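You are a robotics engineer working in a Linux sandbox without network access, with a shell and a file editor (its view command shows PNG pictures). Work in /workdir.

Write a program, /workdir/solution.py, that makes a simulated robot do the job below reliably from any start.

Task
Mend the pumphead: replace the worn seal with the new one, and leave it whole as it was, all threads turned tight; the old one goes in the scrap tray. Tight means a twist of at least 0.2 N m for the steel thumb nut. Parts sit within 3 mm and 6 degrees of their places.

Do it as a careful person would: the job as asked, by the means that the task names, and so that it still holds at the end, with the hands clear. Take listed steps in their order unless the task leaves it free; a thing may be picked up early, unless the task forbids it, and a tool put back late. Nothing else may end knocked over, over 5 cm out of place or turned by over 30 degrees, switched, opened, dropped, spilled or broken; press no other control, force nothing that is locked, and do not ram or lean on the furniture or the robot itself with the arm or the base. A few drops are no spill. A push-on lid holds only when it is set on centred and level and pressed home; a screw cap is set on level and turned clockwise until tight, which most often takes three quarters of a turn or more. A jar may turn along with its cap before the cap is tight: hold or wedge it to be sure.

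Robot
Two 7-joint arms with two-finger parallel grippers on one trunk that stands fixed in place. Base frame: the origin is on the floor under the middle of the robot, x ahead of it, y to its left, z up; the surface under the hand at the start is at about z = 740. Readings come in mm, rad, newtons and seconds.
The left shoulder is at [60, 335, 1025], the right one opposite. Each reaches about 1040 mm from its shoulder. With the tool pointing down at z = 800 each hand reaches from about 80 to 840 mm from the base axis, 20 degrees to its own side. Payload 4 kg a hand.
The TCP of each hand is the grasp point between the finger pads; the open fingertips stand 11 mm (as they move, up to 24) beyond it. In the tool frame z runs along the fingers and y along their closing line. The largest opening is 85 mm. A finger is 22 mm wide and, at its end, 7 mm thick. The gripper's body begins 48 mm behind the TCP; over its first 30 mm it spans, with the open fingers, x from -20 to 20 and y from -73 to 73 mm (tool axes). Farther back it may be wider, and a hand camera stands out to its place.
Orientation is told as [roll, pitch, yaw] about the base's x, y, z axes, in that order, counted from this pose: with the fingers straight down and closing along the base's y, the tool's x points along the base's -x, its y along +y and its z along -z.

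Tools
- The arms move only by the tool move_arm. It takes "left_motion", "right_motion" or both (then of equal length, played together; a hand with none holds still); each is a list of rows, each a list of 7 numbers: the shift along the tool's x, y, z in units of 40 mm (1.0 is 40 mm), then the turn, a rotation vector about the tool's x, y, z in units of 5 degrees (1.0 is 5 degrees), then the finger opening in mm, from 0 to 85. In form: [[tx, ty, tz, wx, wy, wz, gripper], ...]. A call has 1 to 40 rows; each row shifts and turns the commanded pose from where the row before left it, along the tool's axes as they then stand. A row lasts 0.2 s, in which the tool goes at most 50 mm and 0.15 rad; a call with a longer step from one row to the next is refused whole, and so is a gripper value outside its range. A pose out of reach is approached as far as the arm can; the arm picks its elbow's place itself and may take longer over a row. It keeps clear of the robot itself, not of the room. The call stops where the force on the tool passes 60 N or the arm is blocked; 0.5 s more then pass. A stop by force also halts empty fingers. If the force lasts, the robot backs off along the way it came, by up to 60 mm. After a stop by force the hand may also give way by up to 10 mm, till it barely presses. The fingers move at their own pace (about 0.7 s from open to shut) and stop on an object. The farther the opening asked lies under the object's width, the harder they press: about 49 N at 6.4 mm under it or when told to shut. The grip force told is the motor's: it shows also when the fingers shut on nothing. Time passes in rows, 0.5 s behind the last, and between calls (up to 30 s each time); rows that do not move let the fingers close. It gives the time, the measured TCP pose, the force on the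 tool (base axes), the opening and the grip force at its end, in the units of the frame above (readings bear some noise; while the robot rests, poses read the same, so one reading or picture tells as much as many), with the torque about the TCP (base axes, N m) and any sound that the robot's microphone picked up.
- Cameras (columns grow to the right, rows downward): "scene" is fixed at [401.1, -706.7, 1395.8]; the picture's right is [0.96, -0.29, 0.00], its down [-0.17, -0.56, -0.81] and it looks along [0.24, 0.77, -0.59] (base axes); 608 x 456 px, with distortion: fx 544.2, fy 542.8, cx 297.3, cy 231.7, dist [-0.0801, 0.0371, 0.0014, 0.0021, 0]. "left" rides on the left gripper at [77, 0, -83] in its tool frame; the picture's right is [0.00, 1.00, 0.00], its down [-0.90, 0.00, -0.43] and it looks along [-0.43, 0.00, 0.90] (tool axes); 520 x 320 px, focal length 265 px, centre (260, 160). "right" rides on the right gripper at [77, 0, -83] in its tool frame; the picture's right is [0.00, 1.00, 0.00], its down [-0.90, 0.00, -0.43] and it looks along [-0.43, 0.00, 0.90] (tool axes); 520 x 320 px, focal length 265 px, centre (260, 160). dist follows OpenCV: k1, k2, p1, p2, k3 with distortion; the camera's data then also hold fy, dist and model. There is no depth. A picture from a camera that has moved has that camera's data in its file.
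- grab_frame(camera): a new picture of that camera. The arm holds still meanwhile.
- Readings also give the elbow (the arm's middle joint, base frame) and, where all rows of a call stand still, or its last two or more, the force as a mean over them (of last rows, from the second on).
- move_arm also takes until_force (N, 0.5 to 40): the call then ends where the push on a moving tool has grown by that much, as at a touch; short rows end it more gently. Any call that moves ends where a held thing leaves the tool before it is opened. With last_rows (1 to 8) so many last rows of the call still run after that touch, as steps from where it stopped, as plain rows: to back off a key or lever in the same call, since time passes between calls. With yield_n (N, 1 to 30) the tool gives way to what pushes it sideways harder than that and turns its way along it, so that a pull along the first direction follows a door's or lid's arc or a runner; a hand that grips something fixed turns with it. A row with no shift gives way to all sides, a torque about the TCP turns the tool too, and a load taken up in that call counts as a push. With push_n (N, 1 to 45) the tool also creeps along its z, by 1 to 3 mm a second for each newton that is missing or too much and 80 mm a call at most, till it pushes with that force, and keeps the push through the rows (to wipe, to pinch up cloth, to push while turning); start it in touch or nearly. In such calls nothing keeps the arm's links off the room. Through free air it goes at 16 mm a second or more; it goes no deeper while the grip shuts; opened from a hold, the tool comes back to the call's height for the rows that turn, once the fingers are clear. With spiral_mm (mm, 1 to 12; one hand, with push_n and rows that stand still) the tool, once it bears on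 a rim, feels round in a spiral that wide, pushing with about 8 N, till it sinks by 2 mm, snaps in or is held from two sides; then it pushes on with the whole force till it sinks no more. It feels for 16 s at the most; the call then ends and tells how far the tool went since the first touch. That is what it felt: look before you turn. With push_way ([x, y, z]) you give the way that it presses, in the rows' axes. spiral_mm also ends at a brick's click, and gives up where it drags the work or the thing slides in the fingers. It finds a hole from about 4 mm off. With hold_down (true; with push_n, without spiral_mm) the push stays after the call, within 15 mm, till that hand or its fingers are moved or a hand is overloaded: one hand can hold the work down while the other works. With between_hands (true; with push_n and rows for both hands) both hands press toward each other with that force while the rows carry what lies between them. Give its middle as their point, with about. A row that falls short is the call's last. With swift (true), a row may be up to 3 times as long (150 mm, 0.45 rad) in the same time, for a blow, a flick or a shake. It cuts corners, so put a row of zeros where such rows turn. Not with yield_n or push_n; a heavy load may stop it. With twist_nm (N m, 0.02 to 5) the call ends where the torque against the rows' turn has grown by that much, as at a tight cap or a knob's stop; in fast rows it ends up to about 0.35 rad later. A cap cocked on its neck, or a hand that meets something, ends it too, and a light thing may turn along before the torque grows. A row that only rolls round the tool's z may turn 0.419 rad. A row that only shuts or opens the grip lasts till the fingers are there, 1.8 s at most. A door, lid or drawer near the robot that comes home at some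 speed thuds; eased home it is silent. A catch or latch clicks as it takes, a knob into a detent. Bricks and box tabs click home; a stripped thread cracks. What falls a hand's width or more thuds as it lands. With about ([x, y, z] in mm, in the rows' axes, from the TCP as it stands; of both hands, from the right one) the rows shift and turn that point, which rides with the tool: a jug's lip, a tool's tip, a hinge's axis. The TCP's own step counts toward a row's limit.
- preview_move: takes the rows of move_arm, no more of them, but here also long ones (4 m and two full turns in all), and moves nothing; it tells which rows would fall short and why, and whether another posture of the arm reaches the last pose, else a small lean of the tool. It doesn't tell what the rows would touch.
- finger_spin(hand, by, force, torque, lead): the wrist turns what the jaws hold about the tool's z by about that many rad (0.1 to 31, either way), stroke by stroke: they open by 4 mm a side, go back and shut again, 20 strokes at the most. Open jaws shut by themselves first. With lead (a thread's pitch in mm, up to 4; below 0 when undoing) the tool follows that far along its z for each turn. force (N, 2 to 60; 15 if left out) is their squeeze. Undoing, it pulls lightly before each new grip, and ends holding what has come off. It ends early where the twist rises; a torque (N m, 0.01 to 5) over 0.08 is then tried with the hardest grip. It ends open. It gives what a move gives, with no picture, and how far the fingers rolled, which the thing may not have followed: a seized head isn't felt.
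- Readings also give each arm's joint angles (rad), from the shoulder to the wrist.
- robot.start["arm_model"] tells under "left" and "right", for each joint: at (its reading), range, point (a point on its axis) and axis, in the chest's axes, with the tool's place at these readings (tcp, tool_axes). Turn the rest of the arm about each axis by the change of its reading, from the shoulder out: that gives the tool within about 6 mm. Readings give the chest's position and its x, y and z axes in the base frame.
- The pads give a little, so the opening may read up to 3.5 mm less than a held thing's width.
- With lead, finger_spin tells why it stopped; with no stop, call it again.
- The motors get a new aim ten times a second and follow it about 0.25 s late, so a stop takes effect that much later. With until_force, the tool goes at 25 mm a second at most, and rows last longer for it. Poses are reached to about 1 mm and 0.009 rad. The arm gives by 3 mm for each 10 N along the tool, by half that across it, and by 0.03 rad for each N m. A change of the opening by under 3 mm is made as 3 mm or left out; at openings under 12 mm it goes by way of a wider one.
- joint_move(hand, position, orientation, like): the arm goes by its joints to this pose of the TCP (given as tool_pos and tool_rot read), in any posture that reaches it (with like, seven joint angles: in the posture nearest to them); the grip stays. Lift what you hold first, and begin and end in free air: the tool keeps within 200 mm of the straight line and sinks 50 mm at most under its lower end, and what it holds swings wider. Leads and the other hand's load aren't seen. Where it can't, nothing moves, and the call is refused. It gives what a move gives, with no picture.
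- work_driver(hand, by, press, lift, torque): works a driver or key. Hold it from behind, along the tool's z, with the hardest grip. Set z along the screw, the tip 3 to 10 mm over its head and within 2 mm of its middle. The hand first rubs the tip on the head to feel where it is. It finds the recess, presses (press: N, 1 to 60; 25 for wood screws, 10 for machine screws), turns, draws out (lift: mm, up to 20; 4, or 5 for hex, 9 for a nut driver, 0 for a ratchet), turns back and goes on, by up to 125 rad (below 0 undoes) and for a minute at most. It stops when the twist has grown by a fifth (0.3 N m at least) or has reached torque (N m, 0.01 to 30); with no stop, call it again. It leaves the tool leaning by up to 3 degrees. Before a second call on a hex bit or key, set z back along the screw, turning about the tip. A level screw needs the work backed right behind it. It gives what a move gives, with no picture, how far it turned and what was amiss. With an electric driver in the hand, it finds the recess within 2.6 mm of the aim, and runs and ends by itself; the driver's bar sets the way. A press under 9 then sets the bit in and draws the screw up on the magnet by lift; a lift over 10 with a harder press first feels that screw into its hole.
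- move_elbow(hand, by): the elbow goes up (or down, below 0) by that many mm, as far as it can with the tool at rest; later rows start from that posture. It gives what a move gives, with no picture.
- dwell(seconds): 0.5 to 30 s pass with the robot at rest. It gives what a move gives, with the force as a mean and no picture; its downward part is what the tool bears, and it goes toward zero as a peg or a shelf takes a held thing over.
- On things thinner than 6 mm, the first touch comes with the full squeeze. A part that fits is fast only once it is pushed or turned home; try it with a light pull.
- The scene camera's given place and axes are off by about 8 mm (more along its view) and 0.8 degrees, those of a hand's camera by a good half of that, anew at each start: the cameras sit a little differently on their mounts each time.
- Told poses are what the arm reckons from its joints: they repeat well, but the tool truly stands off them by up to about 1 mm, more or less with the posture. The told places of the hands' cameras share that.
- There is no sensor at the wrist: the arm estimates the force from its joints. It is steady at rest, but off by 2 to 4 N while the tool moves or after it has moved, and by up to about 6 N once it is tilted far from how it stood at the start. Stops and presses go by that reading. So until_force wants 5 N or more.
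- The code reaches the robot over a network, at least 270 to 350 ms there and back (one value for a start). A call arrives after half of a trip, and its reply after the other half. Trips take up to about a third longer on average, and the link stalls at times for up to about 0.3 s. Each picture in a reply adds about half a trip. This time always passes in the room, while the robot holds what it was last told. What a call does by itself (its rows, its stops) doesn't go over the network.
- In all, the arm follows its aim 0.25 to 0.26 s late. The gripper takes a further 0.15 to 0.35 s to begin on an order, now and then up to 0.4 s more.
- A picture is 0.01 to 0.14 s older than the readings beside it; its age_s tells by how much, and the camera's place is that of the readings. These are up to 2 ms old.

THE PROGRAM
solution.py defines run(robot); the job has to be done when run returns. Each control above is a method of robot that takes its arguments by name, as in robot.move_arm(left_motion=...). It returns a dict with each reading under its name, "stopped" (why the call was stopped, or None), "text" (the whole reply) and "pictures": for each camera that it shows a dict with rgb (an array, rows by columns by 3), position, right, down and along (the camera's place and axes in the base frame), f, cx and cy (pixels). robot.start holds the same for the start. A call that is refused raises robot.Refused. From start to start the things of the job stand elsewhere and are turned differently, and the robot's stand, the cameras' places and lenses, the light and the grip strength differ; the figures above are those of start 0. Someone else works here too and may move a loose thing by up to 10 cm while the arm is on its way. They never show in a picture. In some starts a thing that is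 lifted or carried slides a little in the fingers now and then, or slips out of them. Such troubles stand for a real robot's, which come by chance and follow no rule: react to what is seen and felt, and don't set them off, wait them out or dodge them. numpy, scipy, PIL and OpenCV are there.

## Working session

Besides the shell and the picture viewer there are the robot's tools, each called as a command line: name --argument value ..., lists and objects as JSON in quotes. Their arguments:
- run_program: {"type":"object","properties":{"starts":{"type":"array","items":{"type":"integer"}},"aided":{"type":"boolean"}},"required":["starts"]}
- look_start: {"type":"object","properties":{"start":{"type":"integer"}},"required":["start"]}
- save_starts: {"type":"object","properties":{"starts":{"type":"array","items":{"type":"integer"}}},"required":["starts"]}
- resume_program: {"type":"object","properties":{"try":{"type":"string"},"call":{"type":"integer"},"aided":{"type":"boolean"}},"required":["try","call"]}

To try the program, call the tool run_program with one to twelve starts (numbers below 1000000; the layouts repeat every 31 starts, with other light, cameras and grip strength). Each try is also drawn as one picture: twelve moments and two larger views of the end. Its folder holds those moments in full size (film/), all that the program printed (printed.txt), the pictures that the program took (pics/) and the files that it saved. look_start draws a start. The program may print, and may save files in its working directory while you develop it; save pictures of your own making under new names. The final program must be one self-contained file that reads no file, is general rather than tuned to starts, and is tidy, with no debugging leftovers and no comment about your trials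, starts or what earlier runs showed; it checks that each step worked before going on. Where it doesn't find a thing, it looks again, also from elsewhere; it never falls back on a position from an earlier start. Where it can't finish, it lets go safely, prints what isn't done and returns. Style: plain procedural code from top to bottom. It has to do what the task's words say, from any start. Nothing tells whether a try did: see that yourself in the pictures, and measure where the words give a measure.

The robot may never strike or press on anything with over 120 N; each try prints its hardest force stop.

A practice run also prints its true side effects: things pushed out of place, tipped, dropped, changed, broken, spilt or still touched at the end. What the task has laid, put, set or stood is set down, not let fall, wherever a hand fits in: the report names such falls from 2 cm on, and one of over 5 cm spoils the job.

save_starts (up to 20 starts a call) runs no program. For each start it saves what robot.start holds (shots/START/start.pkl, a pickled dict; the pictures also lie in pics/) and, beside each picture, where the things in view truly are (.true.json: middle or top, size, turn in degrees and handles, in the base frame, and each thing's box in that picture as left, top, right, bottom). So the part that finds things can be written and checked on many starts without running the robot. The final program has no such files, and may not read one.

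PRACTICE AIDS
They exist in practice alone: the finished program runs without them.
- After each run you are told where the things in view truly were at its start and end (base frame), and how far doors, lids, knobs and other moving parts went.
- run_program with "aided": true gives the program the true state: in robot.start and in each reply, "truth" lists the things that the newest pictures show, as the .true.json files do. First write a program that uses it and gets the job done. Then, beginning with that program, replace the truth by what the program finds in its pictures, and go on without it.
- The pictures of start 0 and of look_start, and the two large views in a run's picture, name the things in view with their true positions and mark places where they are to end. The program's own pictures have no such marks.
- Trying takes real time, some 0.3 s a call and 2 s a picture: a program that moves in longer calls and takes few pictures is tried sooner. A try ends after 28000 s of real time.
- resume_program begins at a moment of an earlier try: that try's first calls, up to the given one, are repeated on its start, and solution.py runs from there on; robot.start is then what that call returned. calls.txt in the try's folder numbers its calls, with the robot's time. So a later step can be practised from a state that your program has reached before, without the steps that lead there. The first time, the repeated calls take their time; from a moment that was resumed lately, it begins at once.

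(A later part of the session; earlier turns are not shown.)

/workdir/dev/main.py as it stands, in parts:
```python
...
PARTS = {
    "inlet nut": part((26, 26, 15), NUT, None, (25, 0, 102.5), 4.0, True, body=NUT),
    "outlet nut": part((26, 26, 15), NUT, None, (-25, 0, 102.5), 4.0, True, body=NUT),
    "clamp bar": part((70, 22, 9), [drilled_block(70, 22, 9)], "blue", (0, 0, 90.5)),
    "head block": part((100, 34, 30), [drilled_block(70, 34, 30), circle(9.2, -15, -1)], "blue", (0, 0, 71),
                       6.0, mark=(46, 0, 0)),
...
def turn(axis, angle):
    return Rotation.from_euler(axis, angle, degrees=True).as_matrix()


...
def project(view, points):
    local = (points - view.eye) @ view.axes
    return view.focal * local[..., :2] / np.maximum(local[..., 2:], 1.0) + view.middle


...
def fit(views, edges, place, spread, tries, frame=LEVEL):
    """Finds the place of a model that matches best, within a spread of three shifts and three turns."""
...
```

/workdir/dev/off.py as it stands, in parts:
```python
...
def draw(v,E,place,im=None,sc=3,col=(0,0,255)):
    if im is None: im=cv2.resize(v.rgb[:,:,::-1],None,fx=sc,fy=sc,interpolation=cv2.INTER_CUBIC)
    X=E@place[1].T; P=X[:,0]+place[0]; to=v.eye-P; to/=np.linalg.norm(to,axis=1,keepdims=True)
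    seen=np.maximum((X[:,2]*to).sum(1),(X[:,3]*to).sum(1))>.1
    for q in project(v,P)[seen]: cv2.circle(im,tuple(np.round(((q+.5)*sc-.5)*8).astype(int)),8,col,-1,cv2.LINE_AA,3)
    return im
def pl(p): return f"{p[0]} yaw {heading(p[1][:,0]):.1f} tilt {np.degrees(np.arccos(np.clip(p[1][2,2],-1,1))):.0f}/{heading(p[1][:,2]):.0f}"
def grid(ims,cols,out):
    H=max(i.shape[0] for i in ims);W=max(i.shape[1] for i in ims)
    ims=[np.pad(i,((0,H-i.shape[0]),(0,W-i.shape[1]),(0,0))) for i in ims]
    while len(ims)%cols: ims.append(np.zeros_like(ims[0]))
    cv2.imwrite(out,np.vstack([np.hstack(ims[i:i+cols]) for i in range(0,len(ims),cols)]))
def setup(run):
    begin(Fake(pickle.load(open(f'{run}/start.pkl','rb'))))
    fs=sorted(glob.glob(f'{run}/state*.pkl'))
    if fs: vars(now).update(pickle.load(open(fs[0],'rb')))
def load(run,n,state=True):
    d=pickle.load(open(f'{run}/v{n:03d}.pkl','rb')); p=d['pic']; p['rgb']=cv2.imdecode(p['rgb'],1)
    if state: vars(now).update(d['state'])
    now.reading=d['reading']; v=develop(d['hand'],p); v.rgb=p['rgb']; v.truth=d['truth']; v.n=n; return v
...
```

```bash
cd /workdir && for s in 0 9 22; do echo "#### $s"; grep -E '^(==|The|Stop|  find:|  calibrate|  measure_hold|  lower|  fit:|  identify)' runs/018_start$s/printed.txt | cut -c1-220 | tail -n +30 | head -70; done
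```

```text
#### 0
  identify: scrap tray views 1 points 1  (0.1s cpu)
  identify: scrap tray views 1 points 2 q=0.38 g=0.263 [ 722.2 -235.6  747.2] yaw 11.8 tilt 0/0 (0.3s cpu)
  identify: scrap tray views 1 points 1  (0.1s cpu)
  identify: new seal views 1 points 1 q=0.46 g=0.194 [537.8  92.  745.5] yaw 0.0 tilt 0/0; q=0.54 g=0.150 [539.2  91.6 742.8] yaw 0.0 tilt 180/-90; q=0.34 g=0.107 [537.7  91.1 737.7] yaw -89.8 tilt 90/-180 (0.1s cpu)
  identify: new seal views 1 points 1 q=0.52 g=0.246 [540.1  95.3 741.7] yaw 0.0 tilt 0/0; q=0.44 g=0.186 [539.6  93.9 741.2] yaw -32.9 tilt 90/-123; q=0.60 g=0.175 [539.2  93.7 744. ] yaw 0.0 tilt 180/-90 (0.1s cpu)
  identify: new seal views 1 points 0  (0.0s cpu)
  identify: new seal views 1 points 1 q=0.60 g=0.305 [540.6  91.3 742.6] yaw 0.0 tilt 0/0; q=0.65 g=0.196 [540.4  91.4 742.3] yaw 0.0 tilt 180/-90; q=0.42 g=0.167 [536.3  93.1 750.8] yaw -109.3 tilt 90/161 (0.1s cpu)
  identify: new seal views 1 points 0  (0.0s cpu)
  identify: new seal views 1 points 1 q=0.64 g=0.339 [540.7  96.7 741.2] yaw 0.0 tilt 0/0; q=0.54 g=0.258 [542.1 100.6 746.5] yaw -23.7 tilt 90/-114; q=0.67 g=0.208 [540.4  96.3 741.8] yaw 0.0 tilt 180/-90 (0.1s cpu)
  identify: new seal views 1 points 0  (0.0s cpu)
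  identify: new seal views 1 points 0  (0.0s cpu)
  identify: new seal views 1 points 0  (0.0s cpu)
  identify: new seal views 1 points 0  (0.0s cpu)
  identify: new seal views 1 points 0  (0.0s cpu)
  identify: new seal views 1 points 0  (0.0s cpu)
  identify: new seal views 1 points 0  (0.0s cpu)
  identify: new seal views 1 points 0  (0.0s cpu)
  fit: spread (4, 4, 0, 0, 0, 5) q=0.65 g=0.454 [ 724.1 -234.7  753.6] yaw 11.7 tilt 0/0 (0.0s cpu)
  identify: scrap tray views 1 points 1  (0.1s cpu)
  identify: scrap tray views 1 points 2 q=0.67 g=0.473 [ 726.6 -231.9  746.8] yaw -168.6 tilt 0/0 (0.3s cpu)
  identify: scrap tray views 1 points 1 q=0.68 g=0.477 [ 724.5 -232.7  750.9] yaw -168.6 tilt 0/0 (0.2s cpu)
  identify: scrap tray views 2 points 2 q=0.68 g=0.483 [ 724.3 -232.6  751.1] yaw 11.5 tilt 0/-29; q=0.68 g=0.483 [ 724.3 -232.6  750.9] yaw -168.5 tilt 0/-12 (0.6s cpu)
  find: scrap tray [ 724.3 -232.6  751.1] yaw 11.5 tilt 0/0 TRUE [ 725. -233.  751.] yaw -79.0 tilt 0 err [-0.7  0.4  0.1] (1.7s cpu)
  fit: spread (4, 4, 0, 0, 0, 0) q=0.69 g=0.370 [541.2  94.3 741.2] yaw 0.0 tilt 0/0 (0.0s cpu)
  find: new seal [541.2  94.3 741.2] yaw 0.0 tilt 0/0 TRUE [540.  94. 744.] yaw -150.0 tilt 0 err [ 1.2  0.3 -2.8] (0.2s cpu)
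== inlet nut -> aside at call 45, 107s
  fit: spread (4, 4, 0, 0, 0, 0) q=0.59 g=0.208 [687.4 -24.9 842.4] yaw 90.2 tilt 0/0 (0.0s cpu)
  find: inlet nut [687.4 -24.9 842.4] yaw 90.2 tilt 0/0 TRUE [688. -25. 842.] yaw -90.0 tilt 0 err [-0.6  0.1  0.4] (0.2s cpu)
  lower: 0.7 (0.0s cpu)
  fit: spread (2.5, 0, 0, 0, 0, 0) q=0.46 g=0.155 [589.6 -20.5 776.7] yaw 15.2 tilt 0/105 (0.0s cpu)
  fit: spread (9, 0, 7, 0, 25, 0) q=0.49 g=0.168 [591.3 -20.  773.9] yaw 15.2 tilt 0/37 (0.1s cpu)
  measure_hold: inlet nut off [ 0.2  0.  20.5] lean -0.0 TRUE [590. -21. 776.] yaw -80.0 tilt 0 err [-0.4  0.5  0.7] (0.2s cpu)
  lower: 1.2 (0.0s cpu)
  fit: spread (4, 4, 0, 0, 0, 0) q=0.59 g=0.202 [590.  -20.5 747.4] yaw 15.2 tilt 0/0 (0.0s cpu)
  find: inlet nut [590.  -20.5 747.4] yaw 15.2 tilt 0/0 TRUE [590. -20. 747.] yaw -80.0 tilt 0 err [-0.  -0.5  0.4] (0.2s cpu)
== outlet nut -> aside at call 106, 263s
  fit: spread (4, 4, 0, 0, 0, 0) q=0.63 g=0.226 [687.4 -74.6 842.4] yaw 90.2 tilt 0/0 (0.0s cpu)
  find: outlet nut [687.4 -74.6 842.4] yaw 90.2 tilt 0/0 TRUE [688. -75. 842.] yaw -90.0 tilt 0 err [-0.6  0.4  0.4] (0.2s cpu)
  lower: 1.3 (0.0s cpu)
The outlet nut: it slipped out of the fingers.
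  fit: spread (4, 4, 0, 0, 0, 0) q=0.14 g=-0.031 [682.3 -74.9 747.4] yaw 0.0 tilt 0/0 (0.0s cpu)
  identify: outlet nut views 1 points 4 q=0.44 g=0.068 [668.9 -84.8 786.2] yaw -88.2 tilt 90/-178; q=0.28 g=0.056 [691.3 -74.3 846.2] yaw -37.2 tilt 90/-127; q=0.22 g=0.009 [687.2 -74.9 837.9] yaw 0.0 tilt 0/0; q=0.19 g=
  identify: outlet nut views 2 points 2 q=0.36 g=0.102 [662.4 -77.3 781.7] yaw 91.3 tilt 84/2; q=0.34 g=0.088 [662.4 -81.1 773. ] yaw 89.9 tilt 83/0; q=0.37 g=0.086 [662.8 -77.1 781.5] yaw 91.4 tilt 89/1; q=0.35 g=0.077 
  identify: outlet nut views 1 points 12 q=0.66 g=0.245 [686.7 -75.1 850.6] yaw 0.0 tilt 0/0; q=0.59 g=0.199 [590.5 -23.2 757.3] yaw 0.0 tilt 0/0; q=0.41 g=0.115 [ 649.5 -110.   752.7] yaw -89.6 tilt 90/-180; q=0.36 g=0.
  identify: outlet nut views 1 points 5 q=0.45 g=0.139 [ 649.4 -109.5  753.3] yaw -89.3 tilt 90/-179; q=0.38 g=0.100 [663.1 -78.6 790.1] yaw -100.7 tilt 90/169; q=0.26 g=0.030 [ 653.9 -111.   753. ] yaw 0.0 tilt 0/0; q=0
  identify: outlet nut views 2 points 2 q=0.42 g=0.090 [ 649.7 -108.   751.9] yaw 90.4 tilt 92/-180; q=0.42 g=0.090 [ 649.8 -106.1  750.2] yaw -85.7 tilt 92/-180; q=0.41 g=0.087 [ 649.8 -107.6  751.1] yaw -89.8 tilt 92/-
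  find: outlet nut [ 649.7 -108.   751.9] yaw 90.4 tilt 92/-180 TRUE [590. -20. 747.] yaw -80.0 tilt 0 err [ 59.7 -88.    4.9] (6.0s cpu)
== clamp bar -> aside at call 172, 424s
  fit: spread (4, 4, 0, 0, 0, 5) q=0.50 g=0.161 [686.9 -50.7 830.4] yaw 89.7 tilt 0/0 (0.0s cpu)
  identify: clamp bar views 1 points 2 q=0.52 g=0.170 [687.  -50.4 825.4] yaw 90.3 tilt 0/0; q=0.52 g=0.170 [687.2 -50.5 825.5] yaw -89.4 tilt 180/-179; q=0.38 g=0.057 [694.1 -43.1 822.3] yaw -91.0 tilt 90/179; q=0.26 g=
  identify: clamp bar views 2 points 2 q=0.50 g=0.191 [687.9 -49.  828. ] yaw 90.5 tilt 14/-159; q=0.49 g=0.189 [687.8 -48.  828.9] yaw -89.6 tilt 16/-149; q=0.48 g=0.165 [687.1 -49.7 831.2] yaw -89.7 tilt 180/50; q=0.48
  find: clamp bar [687.9 -49.  828. ] yaw 90.5 tilt 14/-159 TRUE [688. -50. 831.] yaw -90.0 tilt 0 err [-0.1  1.  -3. ] (3.7s cpu)
  lower: 0.0 (0.0s cpu)
  fit: spread (2.5, 0, 0, 0, 0, 0) q=0.23 g=0.044 [ 570.8 -100.8  773. ] yaw 90.1 tilt 0/136 (0.0s cpu)
  fit: spread (9, 0, 7, 0, 25, 0) q=0.29 g=0.076 [ 570.8 -104.2  767.8] yaw 90.1 tilt 2/94 (0.1s cpu)
  measure_hold: clamp bar off [ 0.   0.  23.4] lean 5.0 TRUE [ 571. -100.  775.] yaw -90.0 tilt 3 err [-0.2  0.4 -2.2] (0.2s cpu)
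  lower: -1.4 (0.0s cpu)
  fit: spread (4, 4, 0, 0, 0, 5) q=0.48 g=0.150 [ 569.  -100.6  744.4] yaw 89.8 tilt 0/0 (0.0s cpu)
  identify: clamp bar views 1 points 1 q=0.48 g=0.151 [ 568.8 -100.3  746.4] yaw 89.4 tilt 180/-1; q=0.48 g=0.151 [ 569.  -100.6  744.2] yaw 89.8 tilt 0/0; q=0.31 g=0.034 [ 562.5 -103.1  740.4] yaw 89.6 tilt 90/-0 (0.3s 
  identify: clamp bar views 2 points 2 q=0.50 g=0.176 [ 569.2 -100.2  746.6] yaw -90.3 tilt 176/-21; q=0.50 g=0.175 [ 569.1 -100.2  746.4] yaw -90.0 tilt 2/140; q=0.50 g=0.174 [ 569.3 -100.3  746.3] yaw 90.2 tilt 178/-11
  find: clamp bar [ 569.2 -100.2  746.6] yaw -90.3 tilt 4/159 TRUE [ 570. -100.  744.] yaw -90.0 tilt 0 err [-0.8 -0.2  2.6] (3.2s cpu)
== head block -> aside at call 194, 465s
  fit: spread (4, 4, 0, 0, 0, 5) q=0.66 g=0.241 [687.4 -49.8 810.9] yaw 90.2 tilt 0/0 (0.0s cpu)
  find: head block [687.4 -49.8 810.9] yaw 90.2 tilt 0/0 TRUE [688. -50. 811.] yaw -90.0 tilt 0 err [-0.6  0.2 -0.1] (0.1s cpu)
  lower: -0.6 (0.0s cpu)
  fit: spread (2.5, 0, 0, 0, 0, 0) q=0.29 g=0.069 [490.5 -10.4 782.9] yaw 90.0 tilt 0/45 (0.0s cpu)
  fit: spread (9, 0, 7, 0, 25, 0) q=0.36 g=0.097 [490.5 -14.6 778.7] yaw 90.0 tilt 5/89 (0.1s cpu)
  measure_hold: head block off [ 0.   0.  17.1] lean 0.0 TRUE [490. -10. 783.] yaw -90.0 tilt 0 err [ 0.5  0.2 -0.1] (0.2s cpu)
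  lower: 0.1 (0.0s cpu)
  fit: spread (4, 4, 0, 0, 0, 5) q=0.67 g=0.220 [489.7 -10.4 754.9] yaw 90.3 tilt 0/0 (0.0s cpu)
#### 9
  identify: scrap tray views 1 points 2  (0.3s cpu)
  identify: scrap tray views 1 points 1  (0.1s cpu)
  identify: scrap tray views 1 points 2 q=0.68 g=0.480 [611.  -88.2 750.1] yaw -177.9 tilt 0/0 (0.3s cpu)
  identify: scrap tray views 1 points 1  (0.1s cpu)
  identify: scrap tray views 1 points 2 q=0.50 g=0.355 [611.  -88.2 750.3] yaw -178.1 tilt 0/0 (0.3s cpu)
  identify: scrap tray views 1 points 2  (0.3s cpu)
  identify: new seal views 1 points 1 q=0.50 g=0.227 [585.5  35.6 746.8] yaw 0.0 tilt 0/0; q=0.48 g=0.216 [592.8  32.2 738.2] yaw 141.9 tilt 90/52; q=0.52 g=0.143 [587.5  33.1 740.6] yaw 0.0 tilt 180/-90 (0.1s cpu)
  identify: new seal views 1 points 1 q=0.50 g=0.227 [586.5  38.8 744.3] yaw 0.0 tilt 0/0; q=0.45 g=0.190 [594.6  44.8 739. ] yaw -52.7 tilt 90/-143; q=0.56 g=0.156 [587.   39.  741.7] yaw 0.0 tilt 180/-90 (0.1s cpu)
  identify: new seal views 1 points 1 q=0.50 g=0.231 [585.   33.9 743.2] yaw 0.0 tilt 0/0; q=0.45 g=0.190 [584.3  31.8 738.3] yaw 122.2 tilt 90/32; q=0.46 g=0.115 [585.6  32.8 740.8] yaw 0.0 tilt 180/-90 (0.1s cpu)
  identify: new seal views 1 points 1 q=0.48 g=0.213 [587.4  35.9 743.3] yaw 0.0 tilt 0/0; q=0.44 g=0.187 [596.6  30.  737.5] yaw -107.5 tilt 90/163; q=0.51 g=0.140 [587.7  34.5 742.3] yaw 0.0 tilt 180/-90 (0.1s cpu)
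  identify: new seal views 1 points 1 q=0.56 g=0.278 [579.2  45.8 741.4] yaw 44.3 tilt 90/-46; q=0.50 g=0.224 [582.7  40.5 741.6] yaw 0.0 tilt 0/0; q=0.44 g=0.107 [584.7  39.8 742.9] yaw 0.0 tilt 180/-90 (0.1s cpu)
  identify: new seal views 1 points 0  (0.0s cpu)
  identify: new seal views 1 points 1 q=0.68 g=0.317 [585.   36.1 743.1] yaw 0.0 tilt 0/0; q=0.44 g=0.182 [584.7  35.9 739.5] yaw -91.8 tilt 90/178; q=0.65 g=0.154 [584.7  35.9 741.5] yaw 0.0 tilt 180/-90 (0.1s cpu)
  identify: new seal views 1 points 1 q=0.47 g=0.204 [581.2  41.  737.6] yaw 86.7 tilt 90/-3; q=0.47 g=0.201 [583.3  37.8 742.8] yaw 0.0 tilt 0/0; q=0.47 g=0.111 [586.1  37.7 742.2] yaw 0.0 tilt 180/-90 (0.1s cpu)
  identify: new seal views 1 points 0  (0.0s cpu)
  identify: new seal views 1 points 1 q=0.47 g=0.204 [577.3  31.8 744.1] yaw 111.6 tilt 90/22; q=0.43 g=0.173 [583.6  33.6 741.3] yaw 0.0 tilt 0/0; q=0.45 g=0.108 [585.3  34.1 740.3] yaw 0.0 tilt 180/-90 (0.1s cpu)
  identify: new seal views 1 points 1 q=0.70 g=0.333 [585.2  36.3 742.6] yaw 0.0 tilt 0/0; q=0.43 g=0.177 [595.1  36.8 738.6] yaw -84.8 tilt 90/-175; q=0.67 g=0.158 [585.   36.2 740.4] yaw 0.0 tilt 180/-90 (0.1s cpu)
  identify: new seal views 1 points 1 q=0.50 g=0.231 [577.7  31.8 742.9] yaw 112.8 tilt 90/23; q=0.47 g=0.204 [584.5  33.2 740.5] yaw 0.0 tilt 0/0; q=0.44 g=0.101 [586.8  34.9 742.2] yaw 0.0 tilt 180/-90 (0.1s cpu)
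  identify: new seal views 1 points 0  (0.0s cpu)
  identify: new seal views 1 points 1 q=0.50 g=0.230 [579.2  38.9 749.9] yaw 72.9 tilt 90/-17; q=0.49 g=0.218 [584.2  37.6 744.7] yaw 0.0 tilt 0/0; q=0.47 g=0.113 [586.9  37.6 743.2] yaw 0.0 tilt 180/-90 (0.1s cpu)
  fit: spread (4, 4, 0, 0, 0, 5) q=0.69 g=0.490 [610.7 -88.2 750.1] yaw -177.9 tilt 0/0 (0.0s cpu)
  find: scrap tray [610.7 -88.2 750.1] yaw -177.9 tilt 0/0 TRUE [611. -88. 751.] yaw -88.0 tilt 0 err [-0.3 -0.2 -0.9] (0.2s cpu)
  fit: spread (4, 4, 0, 0, 0, 0) q=0.68 g=0.357 [585.7  36.8 742.6] yaw 0.0 tilt 0/0 (0.0s cpu)
  find: new seal [585.7  36.8 742.6] yaw 0.0 tilt 0/0 TRUE [587.  36. 749.] yaw 87.0 tilt 40 err [-1.3  0.8 -6.4] (0.2s cpu)
== inlet nut -> aside at call 38, 95s
  fit: spread (4, 4, 0, 0, 0, 0) q=0.61 g=0.218 [637.5  75.2 842.2] yaw 90.1 tilt 0/0 (0.0s cpu)
  find: inlet nut [637.5  75.2 842.2] yaw 90.1 tilt 0/0 TRUE [638.  75. 842.] yaw -90.0 tilt 0 err [-0.5  0.2  0.2] (0.1s cpu)
  lower: 0.1 (0.0s cpu)
  fit: spread (2.5, 0, 0, 0, 0, 0) q=0.28 g=0.065 [538.4  79.4 777.3] yaw -149.8 tilt 0/30 (0.0s cpu)
  fit: spread (9, 0, 7, 0, 25, 0) q=0.32 g=0.087 [539.   79.8 777.5] yaw -149.8 tilt 3/-150 (0.1s cpu)
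  measure_hold: inlet nut off [ 0.   0.  20.5] lean 0.0 TRUE [539.  80. 776.] yaw -168.0 tilt 0 err [0.8 0.3 1.3] (0.1s cpu)
  lower: 0.9 (0.0s cpu)
  fit: spread (4, 4, 0, 0, 0, 0) q=0.61 g=0.215 [537.6  79.5 747.2] yaw -149.9 tilt 0/0 (0.0s cpu)
  find: inlet nut [537.6  79.5 747.2] yaw -149.9 tilt 0/0 TRUE [539.  80. 747.] yaw -168.0 tilt 0 err [-1.4 -0.5  0.2] (0.1s cpu)
== outlet nut -> aside at call 98, 234s
  fit: spread (4, 4, 0, 0, 0, 0) q=0.61 g=0.213 [637.2  25.8 842.2] yaw 90.1 tilt 0/0 (0.0s cpu)
  find: outlet nut [637.2  25.8 842.2] yaw 90.1 tilt 0/0 TRUE [638.  25. 842.] yaw -90.0 tilt 0 err [-0.8  0.8  0.2] (0.1s cpu)
  lower: -0.9 (0.0s cpu)
  fit: spread (2.5, 0, 0, 0, 0, 0) q=0.22 g=0.031 [539.5  -1.4 776.2] yaw -119.8 tilt 0/94 (0.0s cpu)
  fit: spread (9, 0, 7, 0, 25, 0) q=0.23 g=0.040 [541.    1.2 779.7] yaw -119.8 tilt 2/-123 (0.1s cpu)
  measure_hold: outlet nut off [ 0.   0.  20.5] lean 0.0 TRUE [539.  -1. 776.] yaw -134.0 tilt 0 err [1.2 0.8 0.2] (0.1s cpu)
  lower: 0.6 (0.0s cpu)
  fit: spread (4, 4, 0, 0, 0, 0) q=0.46 g=0.135 [539.2  -0.6 747.2] yaw -119.9 tilt 0/0 (0.0s cpu)
  identify: outlet nut views 1 points 4 q=0.48 g=0.148 [539.9  -1.7 744.3] yaw 0.0 tilt 0/0; q=0.28 g=0.054 [541.6  -4.5 743.3] yaw 0.0 tilt 180/-90; q=0.17 g=0.032 [600.1 -13.4 757. ] yaw -133.5 tilt 90/136; q=0.24 g=0.
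  identify: outlet nut views 2 points 2 q=0.53 g=0.171 [539.3  -0.1 747.4] yaw -47.8 tilt 3/-119; q=0.53 g=0.171 [539.2  -0.2 747.3] yaw 121.8 tilt 3/-112; q=0.53 g=0.169 [539.6  -0.3 747.1] yaw -4.4 tilt 5/-152; q=0.52 
  find: outlet nut [539.3  -0.1 747.4] yaw -47.8 tilt 0/-0 TRUE [539.  -1. 747.] yaw -134.0 tilt 0 err [0.3 0.9 0.4] (2.3s cpu)
== clamp bar -> aside at call 161, 396s
  fit: spread (4, 4, 0, 0, 0, 5) q=0.59 g=0.256 [637.5  50.8 830.2] yaw 89.8 tilt 0/0 (0.0s cpu)
  find: clamp bar [637.5  50.8 830.2] yaw 89.8 tilt 0/0 TRUE [638.  50. 830.] yaw -90.0 tilt 0 err [-0.5  0.8  0.2] (0.2s cpu)
  lower: -0.8 (0.0s cpu)
  fit: spread (2.5, 0, 0, 0, 0, 0) q=0.39 g=0.129 [660.3 201.1 772.3] yaw 75.1 tilt 0/30 (0.0s cpu)
  fit: spread (9, 0, 7, 0, 25, 0) q=0.44 g=0.155 [660.7 202.4 770.5] yaw 75.1 tilt 2/-102 (0.1s cpu)
  measure_hold: clamp bar off [-1.1 -0.  21.2] lean -0.0 TRUE [660. 200. 774.] yaw -105.0 tilt 0 err [ 0.3  1.1 -1.7] (0.2s cpu)
  lower: -0.5 (0.0s cpu)
  fit: spread (4, 4, 0, 0, 0, 5) q=0.67 g=0.255 [659.  199.1 744.2] yaw 75.4 tilt 0/0 (0.0s cpu)
  find: clamp bar [659.  199.1 744.2] yaw 75.4 tilt 0/0 TRUE [660. 199. 744.] yaw -105.0 tilt 0 err [-1.   0.1  0.2] (0.1s cpu)
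== head block -> aside at call 179, 429s
  fit: spread (4, 4, 0, 0, 0, 5) q=0.54 g=0.158 [637.3  50.8 810.7] yaw 90.5 tilt 0/0 (0.0s cpu)
  find: head block [637.3  50.8 810.7] yaw 90.5 tilt 0/0 TRUE [638.  50. 811.] yaw -90.0 tilt 0 err [-0.7  0.8 -0.3] (0.1s cpu)
  lower: -1.0 (0.0s cpu)
  fit: spread (2.5, 0, 0, 0, 0, 0) q=0.31 g=0.075 [439.5  52.1 782.7] yaw 90.2 tilt 0/31 (0.0s cpu)
  fit: spread (9, 0, 7, 0, 25, 0) q=0.37 g=0.101 [439.5  55.7 779.1] yaw 90.2 tilt 3/-85 (0.1s cpu)
  measure_hold: head block off [ 0.   0.  17.1] lean 0.0 TRUE [439.  50. 784.] yaw -90.0 tilt 1 err [ 0.5 -0.6 -1.3] (0.2s cpu)
  lower: -0.9 (0.0s cpu)
  fit: spread (4, 4, 0, 0, 0, 5) q=0.66 g=0.216 [439.2  49.7 754.7] yaw 90.5 tilt 0/0 (0.0s cpu)
  find: head block [439.2  49.7 754.7] yaw 90.5 tilt 0/0 TRUE [440.  49. 755.] yaw -90.0 tilt 0 err [-0.8  0.7 -0.3] (0.1s cpu)
== worn seal -> tray at call 196, 459s
  fit: spread (4, 4, 0, 0, 0, 5) q=0.69 g=0.493 [610.4 -88.3 750.1] yaw -177.9 tilt 0/0 (0.0s cpu)
  find: scrap tray [610.4 -88.3 750.1] yaw -177.9 tilt 0/0 TRUE [611. -88. 751.] yaw -88.0 tilt 0 err [-0.6 -0.3 -0.9] (0.2s cpu)
  fit: spread (4, 4, 0, 0, 0, 0) q=0.61 g=0.304 [637.5  50.7 808.2] yaw 90.1 tilt 0/0 (0.0s cpu)
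#### 22
  identify: scrap tray views 1 points 1  (0.2s cpu)
  identify: scrap tray views 1 points 2  (0.3s cpu)
  identify: scrap tray views 1 points 1  (0.2s cpu)
  identify: new seal views 1 points 1 q=0.42 g=0.167 [609.5 200.  747.9] yaw -36.4 tilt 90/-126; q=0.33 g=0.099 [608.3 199.6 750.1] yaw 0.0 tilt 0/0; q=0.33 g=0.057 [608.7 199.9 749.1] yaw 0.0 tilt 180/-90 (0.1s cpu)
  identify: new seal views 1 points 1 q=0.29 g=0.115 [611.6 200.5 752. ] yaw -12.9 tilt 90/-103; q=0.32 g=0.114 [608.1 189.4 753.5] yaw 0.0 tilt 0/0; q=0.29 g=0.057 [612.2 197.4 746.6] yaw 0.0 tilt 180/-90 (0.1s cpu)
  identify: new seal views 1 points 1 q=0.43 g=0.176 [615.6 194.4 748.3] yaw 14.4 tilt 90/-76; q=0.38 g=0.130 [609.7 198.2 751.7] yaw 0.0 tilt 0/0; q=0.45 g=0.096 [609.7 196.1 751. ] yaw 0.0 tilt 180/-90 (0.1s cpu)
  identify: new seal views 1 points 1 q=0.40 g=0.151 [611.8 199.7 746.1] yaw -37.2 tilt 90/-127; q=0.33 g=0.096 [609.1 199.8 749.3] yaw 0.0 tilt 0/0; q=0.34 g=0.060 [610.  200.6 747.5] yaw 0.0 tilt 180/-90 (0.1s cpu)
  identify: new seal views 1 points 0  (0.0s cpu)
  identify: new seal views 1 points 1 q=0.32 g=0.135 [604.7 190.8 750.3] yaw 0.0 tilt 0/0; q=0.35 g=0.120 [605.2 194.9 746. ] yaw -112.7 tilt 90/157; q=0.27 g=0.061 [604.9 188.1 750.7] yaw 0.0 tilt 180/-90 (0.1s cpu)
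  identify: new seal views 1 points 0  (0.0s cpu)
  identify: new seal views 1 points 1 q=0.39 g=0.148 [607.7 189.  750.9] yaw 0.0 tilt 0/0; q=0.39 g=0.147 [603.7 191.5 746.9] yaw -76.9 tilt 90/-167; q=0.35 g=0.067 [607.3 193.4 748. ] yaw 0.0 tilt 180/-90 (0.1s cpu)
  identify: new seal views 1 points 1 q=0.14 g=0.051 [607.1 196.3 750.9] yaw 7.1 tilt 90/-83; q=0.15 g=0.040 [609.3 189.4 748.6] yaw 0.0 tilt 0/0 (0.1s cpu)
  identify: new seal views 1 points 0  (0.0s cpu)
  identify: new seal views 1 points 0  (0.0s cpu)
  identify: new seal views 1 points 0  (0.0s cpu)
  identify: new seal views 1 points 1 q=0.32 g=0.095 [616.9 187.6 753.2] yaw 0.0 tilt 0/0; q=0.28 g=0.063 [608.4 203.9 749.3] yaw 13.7 tilt 90/-76; q=0.29 g=0.041 [614.  192.3 749. ] yaw 0.0 tilt 180/-90 (0.1s cpu)
  identify: new seal views 1 points 0  (0.0s cpu)
  fit: spread (4, 4, 0, 0, 0, 5) q=0.67 g=0.475 [ 675.7 -259.9  749.7] yaw -25.2 tilt 0/0 (0.0s cpu)
  find: scrap tray [ 675.7 -259.9  749.7] yaw -25.2 tilt 0/0 TRUE [ 676. -259.  751.] yaw -115.0 tilt 0 err [-0.3 -0.9 -1.3] (0.2s cpu)
  fit: spread (4, 4, 0, 0, 0, 0) q=0.29 g=0.067 [609.5 196.6 748.3] yaw 0.0 tilt 0/0 (0.0s cpu)
  identify: new seal views 1 points 1 q=0.42 g=0.170 [610.8 206.5 750.5] yaw -5.4 tilt 90/-95; q=0.29 g=0.069 [608.9 195.3 751.1] yaw 0.0 tilt 0/0; q=0.35 g=0.066 [609.3 196.4 748.7] yaw 0.0 tilt 180/-90 (0.1s cpu)
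  identify: new seal views 2 points 2 q=0.55 g=0.267 [609.9 198.1 749.3] yaw -148.8 tilt 39/93; q=0.55 g=0.265 [610.1 198.1 749.3] yaw -67.2 tilt 39/94; q=0.38 g=0.138 [610.7 200.1 747. ] yaw 2.2 tilt 14/103; q=0.37 g=0.
  find: new seal [609.9 198.1 749.3] yaw -148.8 tilt 39/93 TRUE [610. 199. 749.] yaw -178.0 tilt 41 err [-0.1 -0.9  0.3] (1.9s cpu)
== inlet nut -> aside at call 41, 99s
  fit: spread (4, 4, 0, 0, 0, 0) q=0.44 g=0.126 [688.6 -74.2 842.1] yaw 89.8 tilt 0/0 (0.0s cpu)
  identify: inlet nut views 1 points 5 q=0.28 g=0.061 [ 685.3 -118.2  851.7] yaw -9.6 tilt 90/-100; q=0.31 g=0.059 [674.3 -64.8 837. ] yaw -92.9 tilt 90/177; q=0.28 g=0.054 [ 686.3 -119.3  848.6] yaw 0.0 tilt 180/-90; q=
  identify: inlet nut views 2 points 1  (0.8s cpu)
  identify: inlet nut views 1 points 12 q=0.62 g=0.219 [686.2 -74.8 846.3] yaw 0.0 tilt 0/0; q=0.42 g=0.120 [650.2 -40.4 753.1] yaw -90.4 tilt 90/180; q=0.40 g=0.111 [ 649.6 -156.   754.9] yaw -90.2 tilt 90/180; q=0.41 g
  identify: inlet nut views 1 points 6 q=0.61 g=0.215 [685.8 -74.7 847. ] yaw 0.0 tilt 0/0; q=0.42 g=0.121 [650.2 -39.8 750.4] yaw -90.3 tilt 90/180; q=0.36 g=0.112 [689.1 -74.8 846.1] yaw 0.0 tilt 180/-90; q=0.32 g=0.08
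  identify: inlet nut views 2 points 1 q=0.57 g=0.194 [688.  -74.9 841.6] yaw 54.3 tilt 4/54; q=0.57 g=0.192 [688.2 -75.2 841.7] yaw 4.0 tilt 6/77; q=0.36 g=0.115 [688.8 -74.8 845.9] yaw -2.7 tilt 172/-175; q=0.27 g=0.03
  find: inlet nut [688.  -74.9 841.6] yaw 54.3 tilt 0/0 TRUE [688. -75. 842.] yaw -90.0 tilt 0 err [ 0.   0.1 -0.4] (4.3s cpu)
  lower: 1.0 (0.0s cpu)
  fit: spread (2.5, 0, 0, 0, 0, 0) q=0.47 g=0.162 [589.2 -70.3 776.8] yaw 15.0 tilt 0/105 (0.0s cpu)
  fit: spread (9, 0, 7, 0, 25, 0) q=0.49 g=0.170 [589.7 -70.2 775.7] yaw 15.0 tilt 1/19 (0.1s cpu)
  measure_hold: inlet nut off [ 1.1  0.  20.5] lean -0.0 TRUE [589. -70. 776.] yaw -74.0 tilt 0 err [ 0.2 -0.3  0.8] (0.1s cpu)
  lower: 1.0 (0.0s cpu)
  fit: spread (4, 4, 0, 0, 0, 0) q=0.61 g=0.216 [590.1 -69.6 747.1] yaw 14.8 tilt 0/0 (0.0s cpu)
  find: inlet nut [590.1 -69.6 747.1] yaw 14.8 tilt 0/0 TRUE [590. -70. 747.] yaw -74.0 tilt 0 err [0.1 0.4 0.1] (0.1s cpu)
== outlet nut -> aside at call 110, 271s
  fit: spread (4, 4, 0, 0, 0, 0) q=0.65 g=0.234 [ 688.  -124.3  842.1] yaw 89.8 tilt 0/0 (0.0s cpu)
  find: outlet nut [ 688.  -124.3  842.1] yaw 89.8 tilt 0/0 TRUE [ 688. -125.  842.] yaw -90.0 tilt 0 err [0.  0.7 0.1] (0.1s cpu)
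  lower: 0.0 (0.0s cpu)
  fit: spread (2.5, 0, 0, 0, 0, 0) q=0.56 g=0.213 [ 589.5 -129.4  777.3] yaw -0.1 tilt 0/90 (0.0s cpu)
  fit: spread (9, 0, 7, 0, 25, 0) q=0.58 g=0.220 [ 590.1 -129.4  776.3] yaw -0.1 tilt 0/27 (0.1s cpu)
  measure_hold: outlet nut off [-0.  -0.  20.5] lean -0.0 TRUE [ 589. -130.  777.] yaw -86.0 tilt 0 err [0.5 0.6 0.3] (0.1s cpu)
  lower: 0.3 (0.0s cpu)
  fit: spread (4, 4, 0, 0, 0, 0) q=0.58 g=0.197 [ 590.  -129.4  747.1] yaw -0.2 tilt 0/0 (0.0s cpu)
  find: outlet nut [ 590.  -129.4  747.1] yaw -0.2 tilt 0/0 TRUE [ 590. -130.  747.] yaw -86.0 tilt 0 err [0.  0.6 0.1] (0.1s cpu)
== clamp bar -> aside at call 172, 424s
  fit: spread (4, 4, 0, 0, 0, 5) q=0.61 g=0.257 [ 688.4 -100.   830.1] yaw 89.6 tilt 0/0 (0.0s cpu)
  find: clamp bar [ 688.4 -100.   830.1] yaw 89.6 tilt 0/0 TRUE [ 688. -100.  831.] yaw -90.0 tilt 0 err [ 0.4 -0.  -0.9] (0.1s cpu)
  lower: -0.3 (0.0s cpu)
  fit: spread (2.5, 0, 0, 0, 0, 0) q=0.45 g=0.163 [ 550.4 -211.1  773.1] yaw 90.0 tilt 0/90 (0.0s cpu)
  fit: spread (9, 0, 7, 0, 25, 0) q=0.46 g=0.167 [ 550.4 -212.4  771.1] yaw 90.0 tilt 2/90 (0.1s cpu)
  measure_hold: clamp bar off [-1.2 -0.  21.2] lean -0.0 TRUE [ 550. -211.  774.] yaw -90.0 tilt 1 err [ 0.4 -0.1 -0.9] (0.2s cpu)
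  lower: 0.0 (0.0s cpu)
  fit: spread (4, 4, 0, 0, 0, 5) q=0.68 g=0.257 [ 550.2 -209.7  744.1] yaw 89.7 tilt 0/0 (0.0s cpu)
  find: clamp bar [ 550.2 -209.7  744.1] yaw 89.7 tilt 0/0 TRUE [ 550. -209.  744.] yaw -90.0 tilt 0 err [ 0.2 -0.7  0.1] (0.1s cpu)
== head block -> aside at call 190, 455s
  fit: spread (4, 4, 0, 0, 0, 5) q=0.55 g=0.165 [688.1 -99.7 810.6] yaw 90.0 tilt 0/0 (0.0s cpu)
  find: head block [688.1 -99.7 810.6] yaw 90.0 tilt 0/0 TRUE [ 688. -100.  811.] yaw -90.0 tilt 0 err [ 0.1  0.3 -0.4] (0.1s cpu)
  lower: 1.0 (0.0s cpu)
The head block: it slipped out of the fingers.
  fit: spread (4, 4, 0, 0, 0, 5) q=0.04 g=-0.082 [515.8  -3.  754.6] yaw -2.9 tilt 0/0 (0.0s cpu)
  identify: head block views 1 points 1 q=0.60 g=0.189 [500.8  -5.8 755.1] yaw 65.2 tilt 0/0; q=0.45 g=0.158 [500.8  -5.8 754.6] yaw 65.4 tilt 180/-25; q=0.30 g=0.030 [501.   -6.6 764.1] yaw 63.6 tilt 90/-26 (0.4s cpu)
  identify: head block views 2 points 2 q=0.54 g=0.169 [501.3  -5.1 753.5] yaw 65.1 tilt 0/-120; q=0.54 g=0.169 [501.3  -5.1 753.4] yaw 65.0 tilt 0/47; q=0.52 g=0.142 [503.3  -6.4 753.7] yaw 64.8 tilt 10/148; q=0.42 g=0.
  find: head block [501.3  -5.1 753.5] yaw 65.1 tilt 0/0 TRUE [501.  -5. 755.] yaw -115.0 tilt 0 err [ 0.3 -0.1 -1.5] (4.4s cpu)
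== worn seal -> tray at call 206, 491s
  fit: spread (4, 4, 0, 0, 0, 5) q=0.64 g=0.442 [ 675.8 -258.4  749.7] yaw -25.3 tilt 0/0 (0.0s cpu)
  find: scrap tray [ 675.8 -258.4  749.7] yaw -25.3 tilt 0/0 TRUE [ 676. -259.  751.] yaw -115.0 tilt 0 err [-0.2  0.6 -1.3] (0.2s cpu)
```

```bash
cd /workdir/dev && cat > o2.py <<'EOF'
from off import *
run='/workdir/runs/018_start0'
setup(run)
ims=[]
for n in (48,106,164,175,186,197,206,194):
    v=load(run,n); ims.append(cv2.resize(v.rgb[:,:,::-1],None,fx=1.5,fy=1.5,interpolation=cv2.INTER_CUBIC))
grid(ims,2,'/tmp/m1.png')
print(v.truth)
EOF
python o2.py
```

```text
[{'name': 'wash housing', 'centre': [688.0, -50.0, 789.0], 'size': [70.0, 34.0, 14.0], 'yaw': -90.0, 'tilt': 0, 'foot_top_z': [782.0, 796.0]}, {'name': 'seal', 'centre': [540.0, 94.0, 744.0], 'size': [18.0, 17.0, 9.0], 'yaw': -150.0, 'tilt': 0, 'foot_top_z': [740.0, 749.0]}, {'name': 'steel head block', 'centre': [688.0, -50.0, 811.0], 'size': [100.0, 34.0, 30.0], 'yaw': -90.0, 'tilt': 0, 'foot_top_z': [796.0, 826.0]}, {'name': 'clamp bar', 'centre': [570.0, -100.0, 744.0], 'size': [70.0, 22.0, 9.0], 'yaw': -90.0, 'tilt': 0, 'foot_top_z': [740.0, 749.0]}, {'name': 'steel thumb nut', 'centre': [590.0, -20.0, 747.0], 'size': [26.0, 26.0, 15.0], 'yaw': -80.0, 'tilt': 0, 'foot_top_z': [740.0, 755.0]}, {'name': 'steel thumb nut', 'centre': [570.0, -124.0, 756.0], 'size': [26.0, 26.0, 15.0], 'yaw': -87.0, 'tilt': 0, 'foot_top_z': [749.0, 764.0]}, {'name': 'scrap', 'top': [725.0, -233.0, 744.0], 'size': [84.0, 114.0], 'yaw': -79.0}, {'name': 'scrap tray', 'centre': [725.0, -233.0, 751.0], 'size': [90.0, 120.0, 22.0], 'yaw': -79.0, 'tilt': 0, 'foot_top_z': [740.0, 762.0]}, {'name': 'dark parts board', 'centre': [690.0, 191.0, 746.0], 'size': [170.0, 200.0, 13.0], 'yaw': -97.0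, 'tilt': 0, 'foot_top_z': [740.0, 753.0]}, {'name': 'red fitting', 'centre': [502.0, 587.0, 747.0], 'size': [14.0, 14.0, 42.0], 'yaw': 90.0, 'tilt': 90, 'foot_top_z': [739.0, 755.0]}, {'name': 'pump leaflet', 'centre': [969.0, -77.0, 873.0], 'size': [420.0, 193.0, 265.0], 'yaw': -90.0, 'tilt': 0, 'foot_top_z': [740.0, 1005.0]}]
```

View /tmp/m1.png

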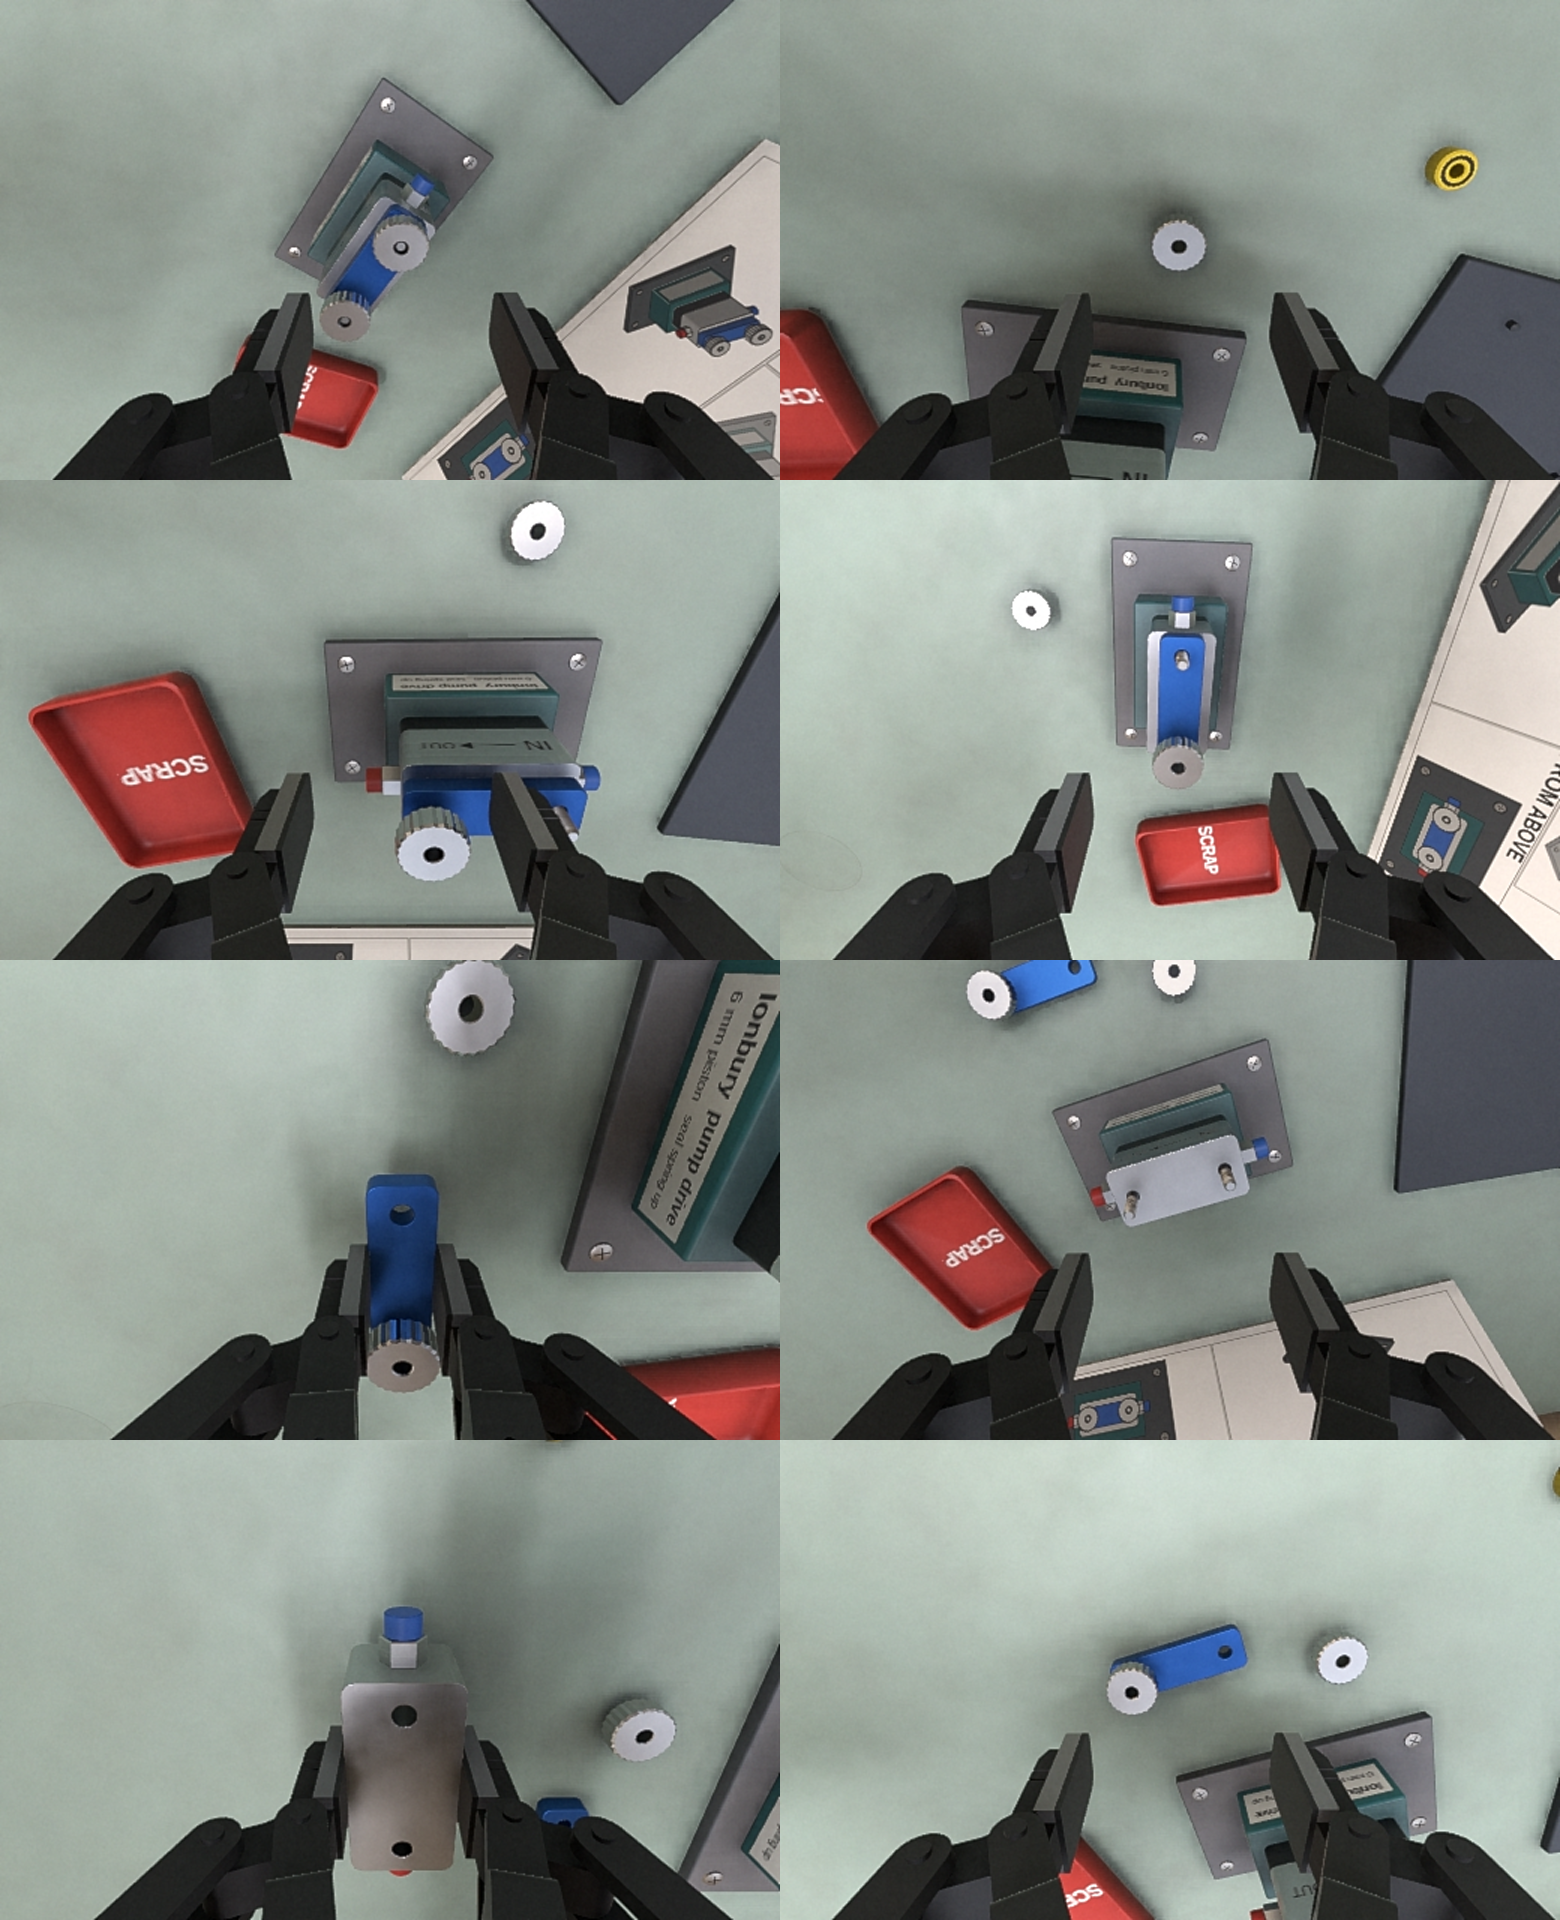

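```bash
cd /workdir/dev && cat >> off.py <<'EOF'
TN={'inlet nut':'steel thumb nut','outlet nut':'steel thumb nut','head block':'steel head block','new seal':'seal'}
def trues(v,name):
    out=[]
    for o in v.truth or []:
        if o['name']==TN.get(name,name):
            out.append((np.array(o['centre'],float),turn('z',o['yaw']+(180 if name=='head block' else 90 if name=='scrap tray' else 0)),o['tilt']))
    return out
def crop(v,E,place,half=40,sc=6,dots=True):
    im=draw(v,E if dots else E[:0],place,sc=sc); c=(project(v,place[0])*sc).astype(int); h=half*sc
    im=np.pad(im,((h,h),(h,h),(0,0))); c=np.clip(c,0,[im.shape[1]-2*h-1,im.shape[0]-2*h-1]); return im[c[1]:c[1]+2*h,c[0]:c[0]+2*h]
EOF
cat > o2.py <<'EOF'
from off import *
ims=[]
for run,n,name,half,sc in (('018_start22',186,'clamp bar',80,3),('018_start0',206,'head block',120,2),('018_start0',100,'inlet nut',40,6),('018_start0',106,'inlet nut',30,8),('018_start0',45,'new seal',30,8),('018_start0',212,'head block',80,3)):
    run='/workdir/runs/'+run; setup(run)
    fs=sorted(int(f[-7:-4]) for f in glob.glob(run+'/v*.pkl')); n=min(fs,key=lambda k:abs(k-n))
    v=load(run,n); t=min(trues(v,name),key=lambda t:np.linalg.norm(project(v,t[0])-v.middle))
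    f=fit([v],PARTS[name].edges,t[:2],(1.5,1.5,0,0,0,2),300)
    print(n,name,t[0],pl(f.place),f.quality)
    ims+= [crop(v,PARTS[name].edges,f.place,half,sc,False),crop(v,PARTS[name].edges,f.place,half,sc)]
grid(ims,4,'/tmp/m1.png')
EOF
python o2.py
```

```text
184 clamp bar [ 550. -211.  774.] [ 550.  -210.5  774. ] yaw -89.8 tilt 0/0 0.45537070705466076
206 head block [490. -10. 783.] [489.7 -10.3 783. ] yaw 90.1 tilt 0/0 0.4045565070175543
100 inlet nut [590. -21. 776.] [589.9 -20.4 776. ] yaw -81.8 tilt 0/0 0.49984656439887154
106 inlet nut [590. -20. 747.] [590.  -20.3 747. ] yaw -82.0 tilt 0/0 0.5876854185074095
45 new seal [540.  94. 744.] [540.6  93.1 744. ] yaw -149.5 tilt 0/0 0.6962278478285846
212 head block [491. -10. 755.] [489.7 -10.3 755. ] yaw 90.2 tilt 0/0 0.6684045093815502
```

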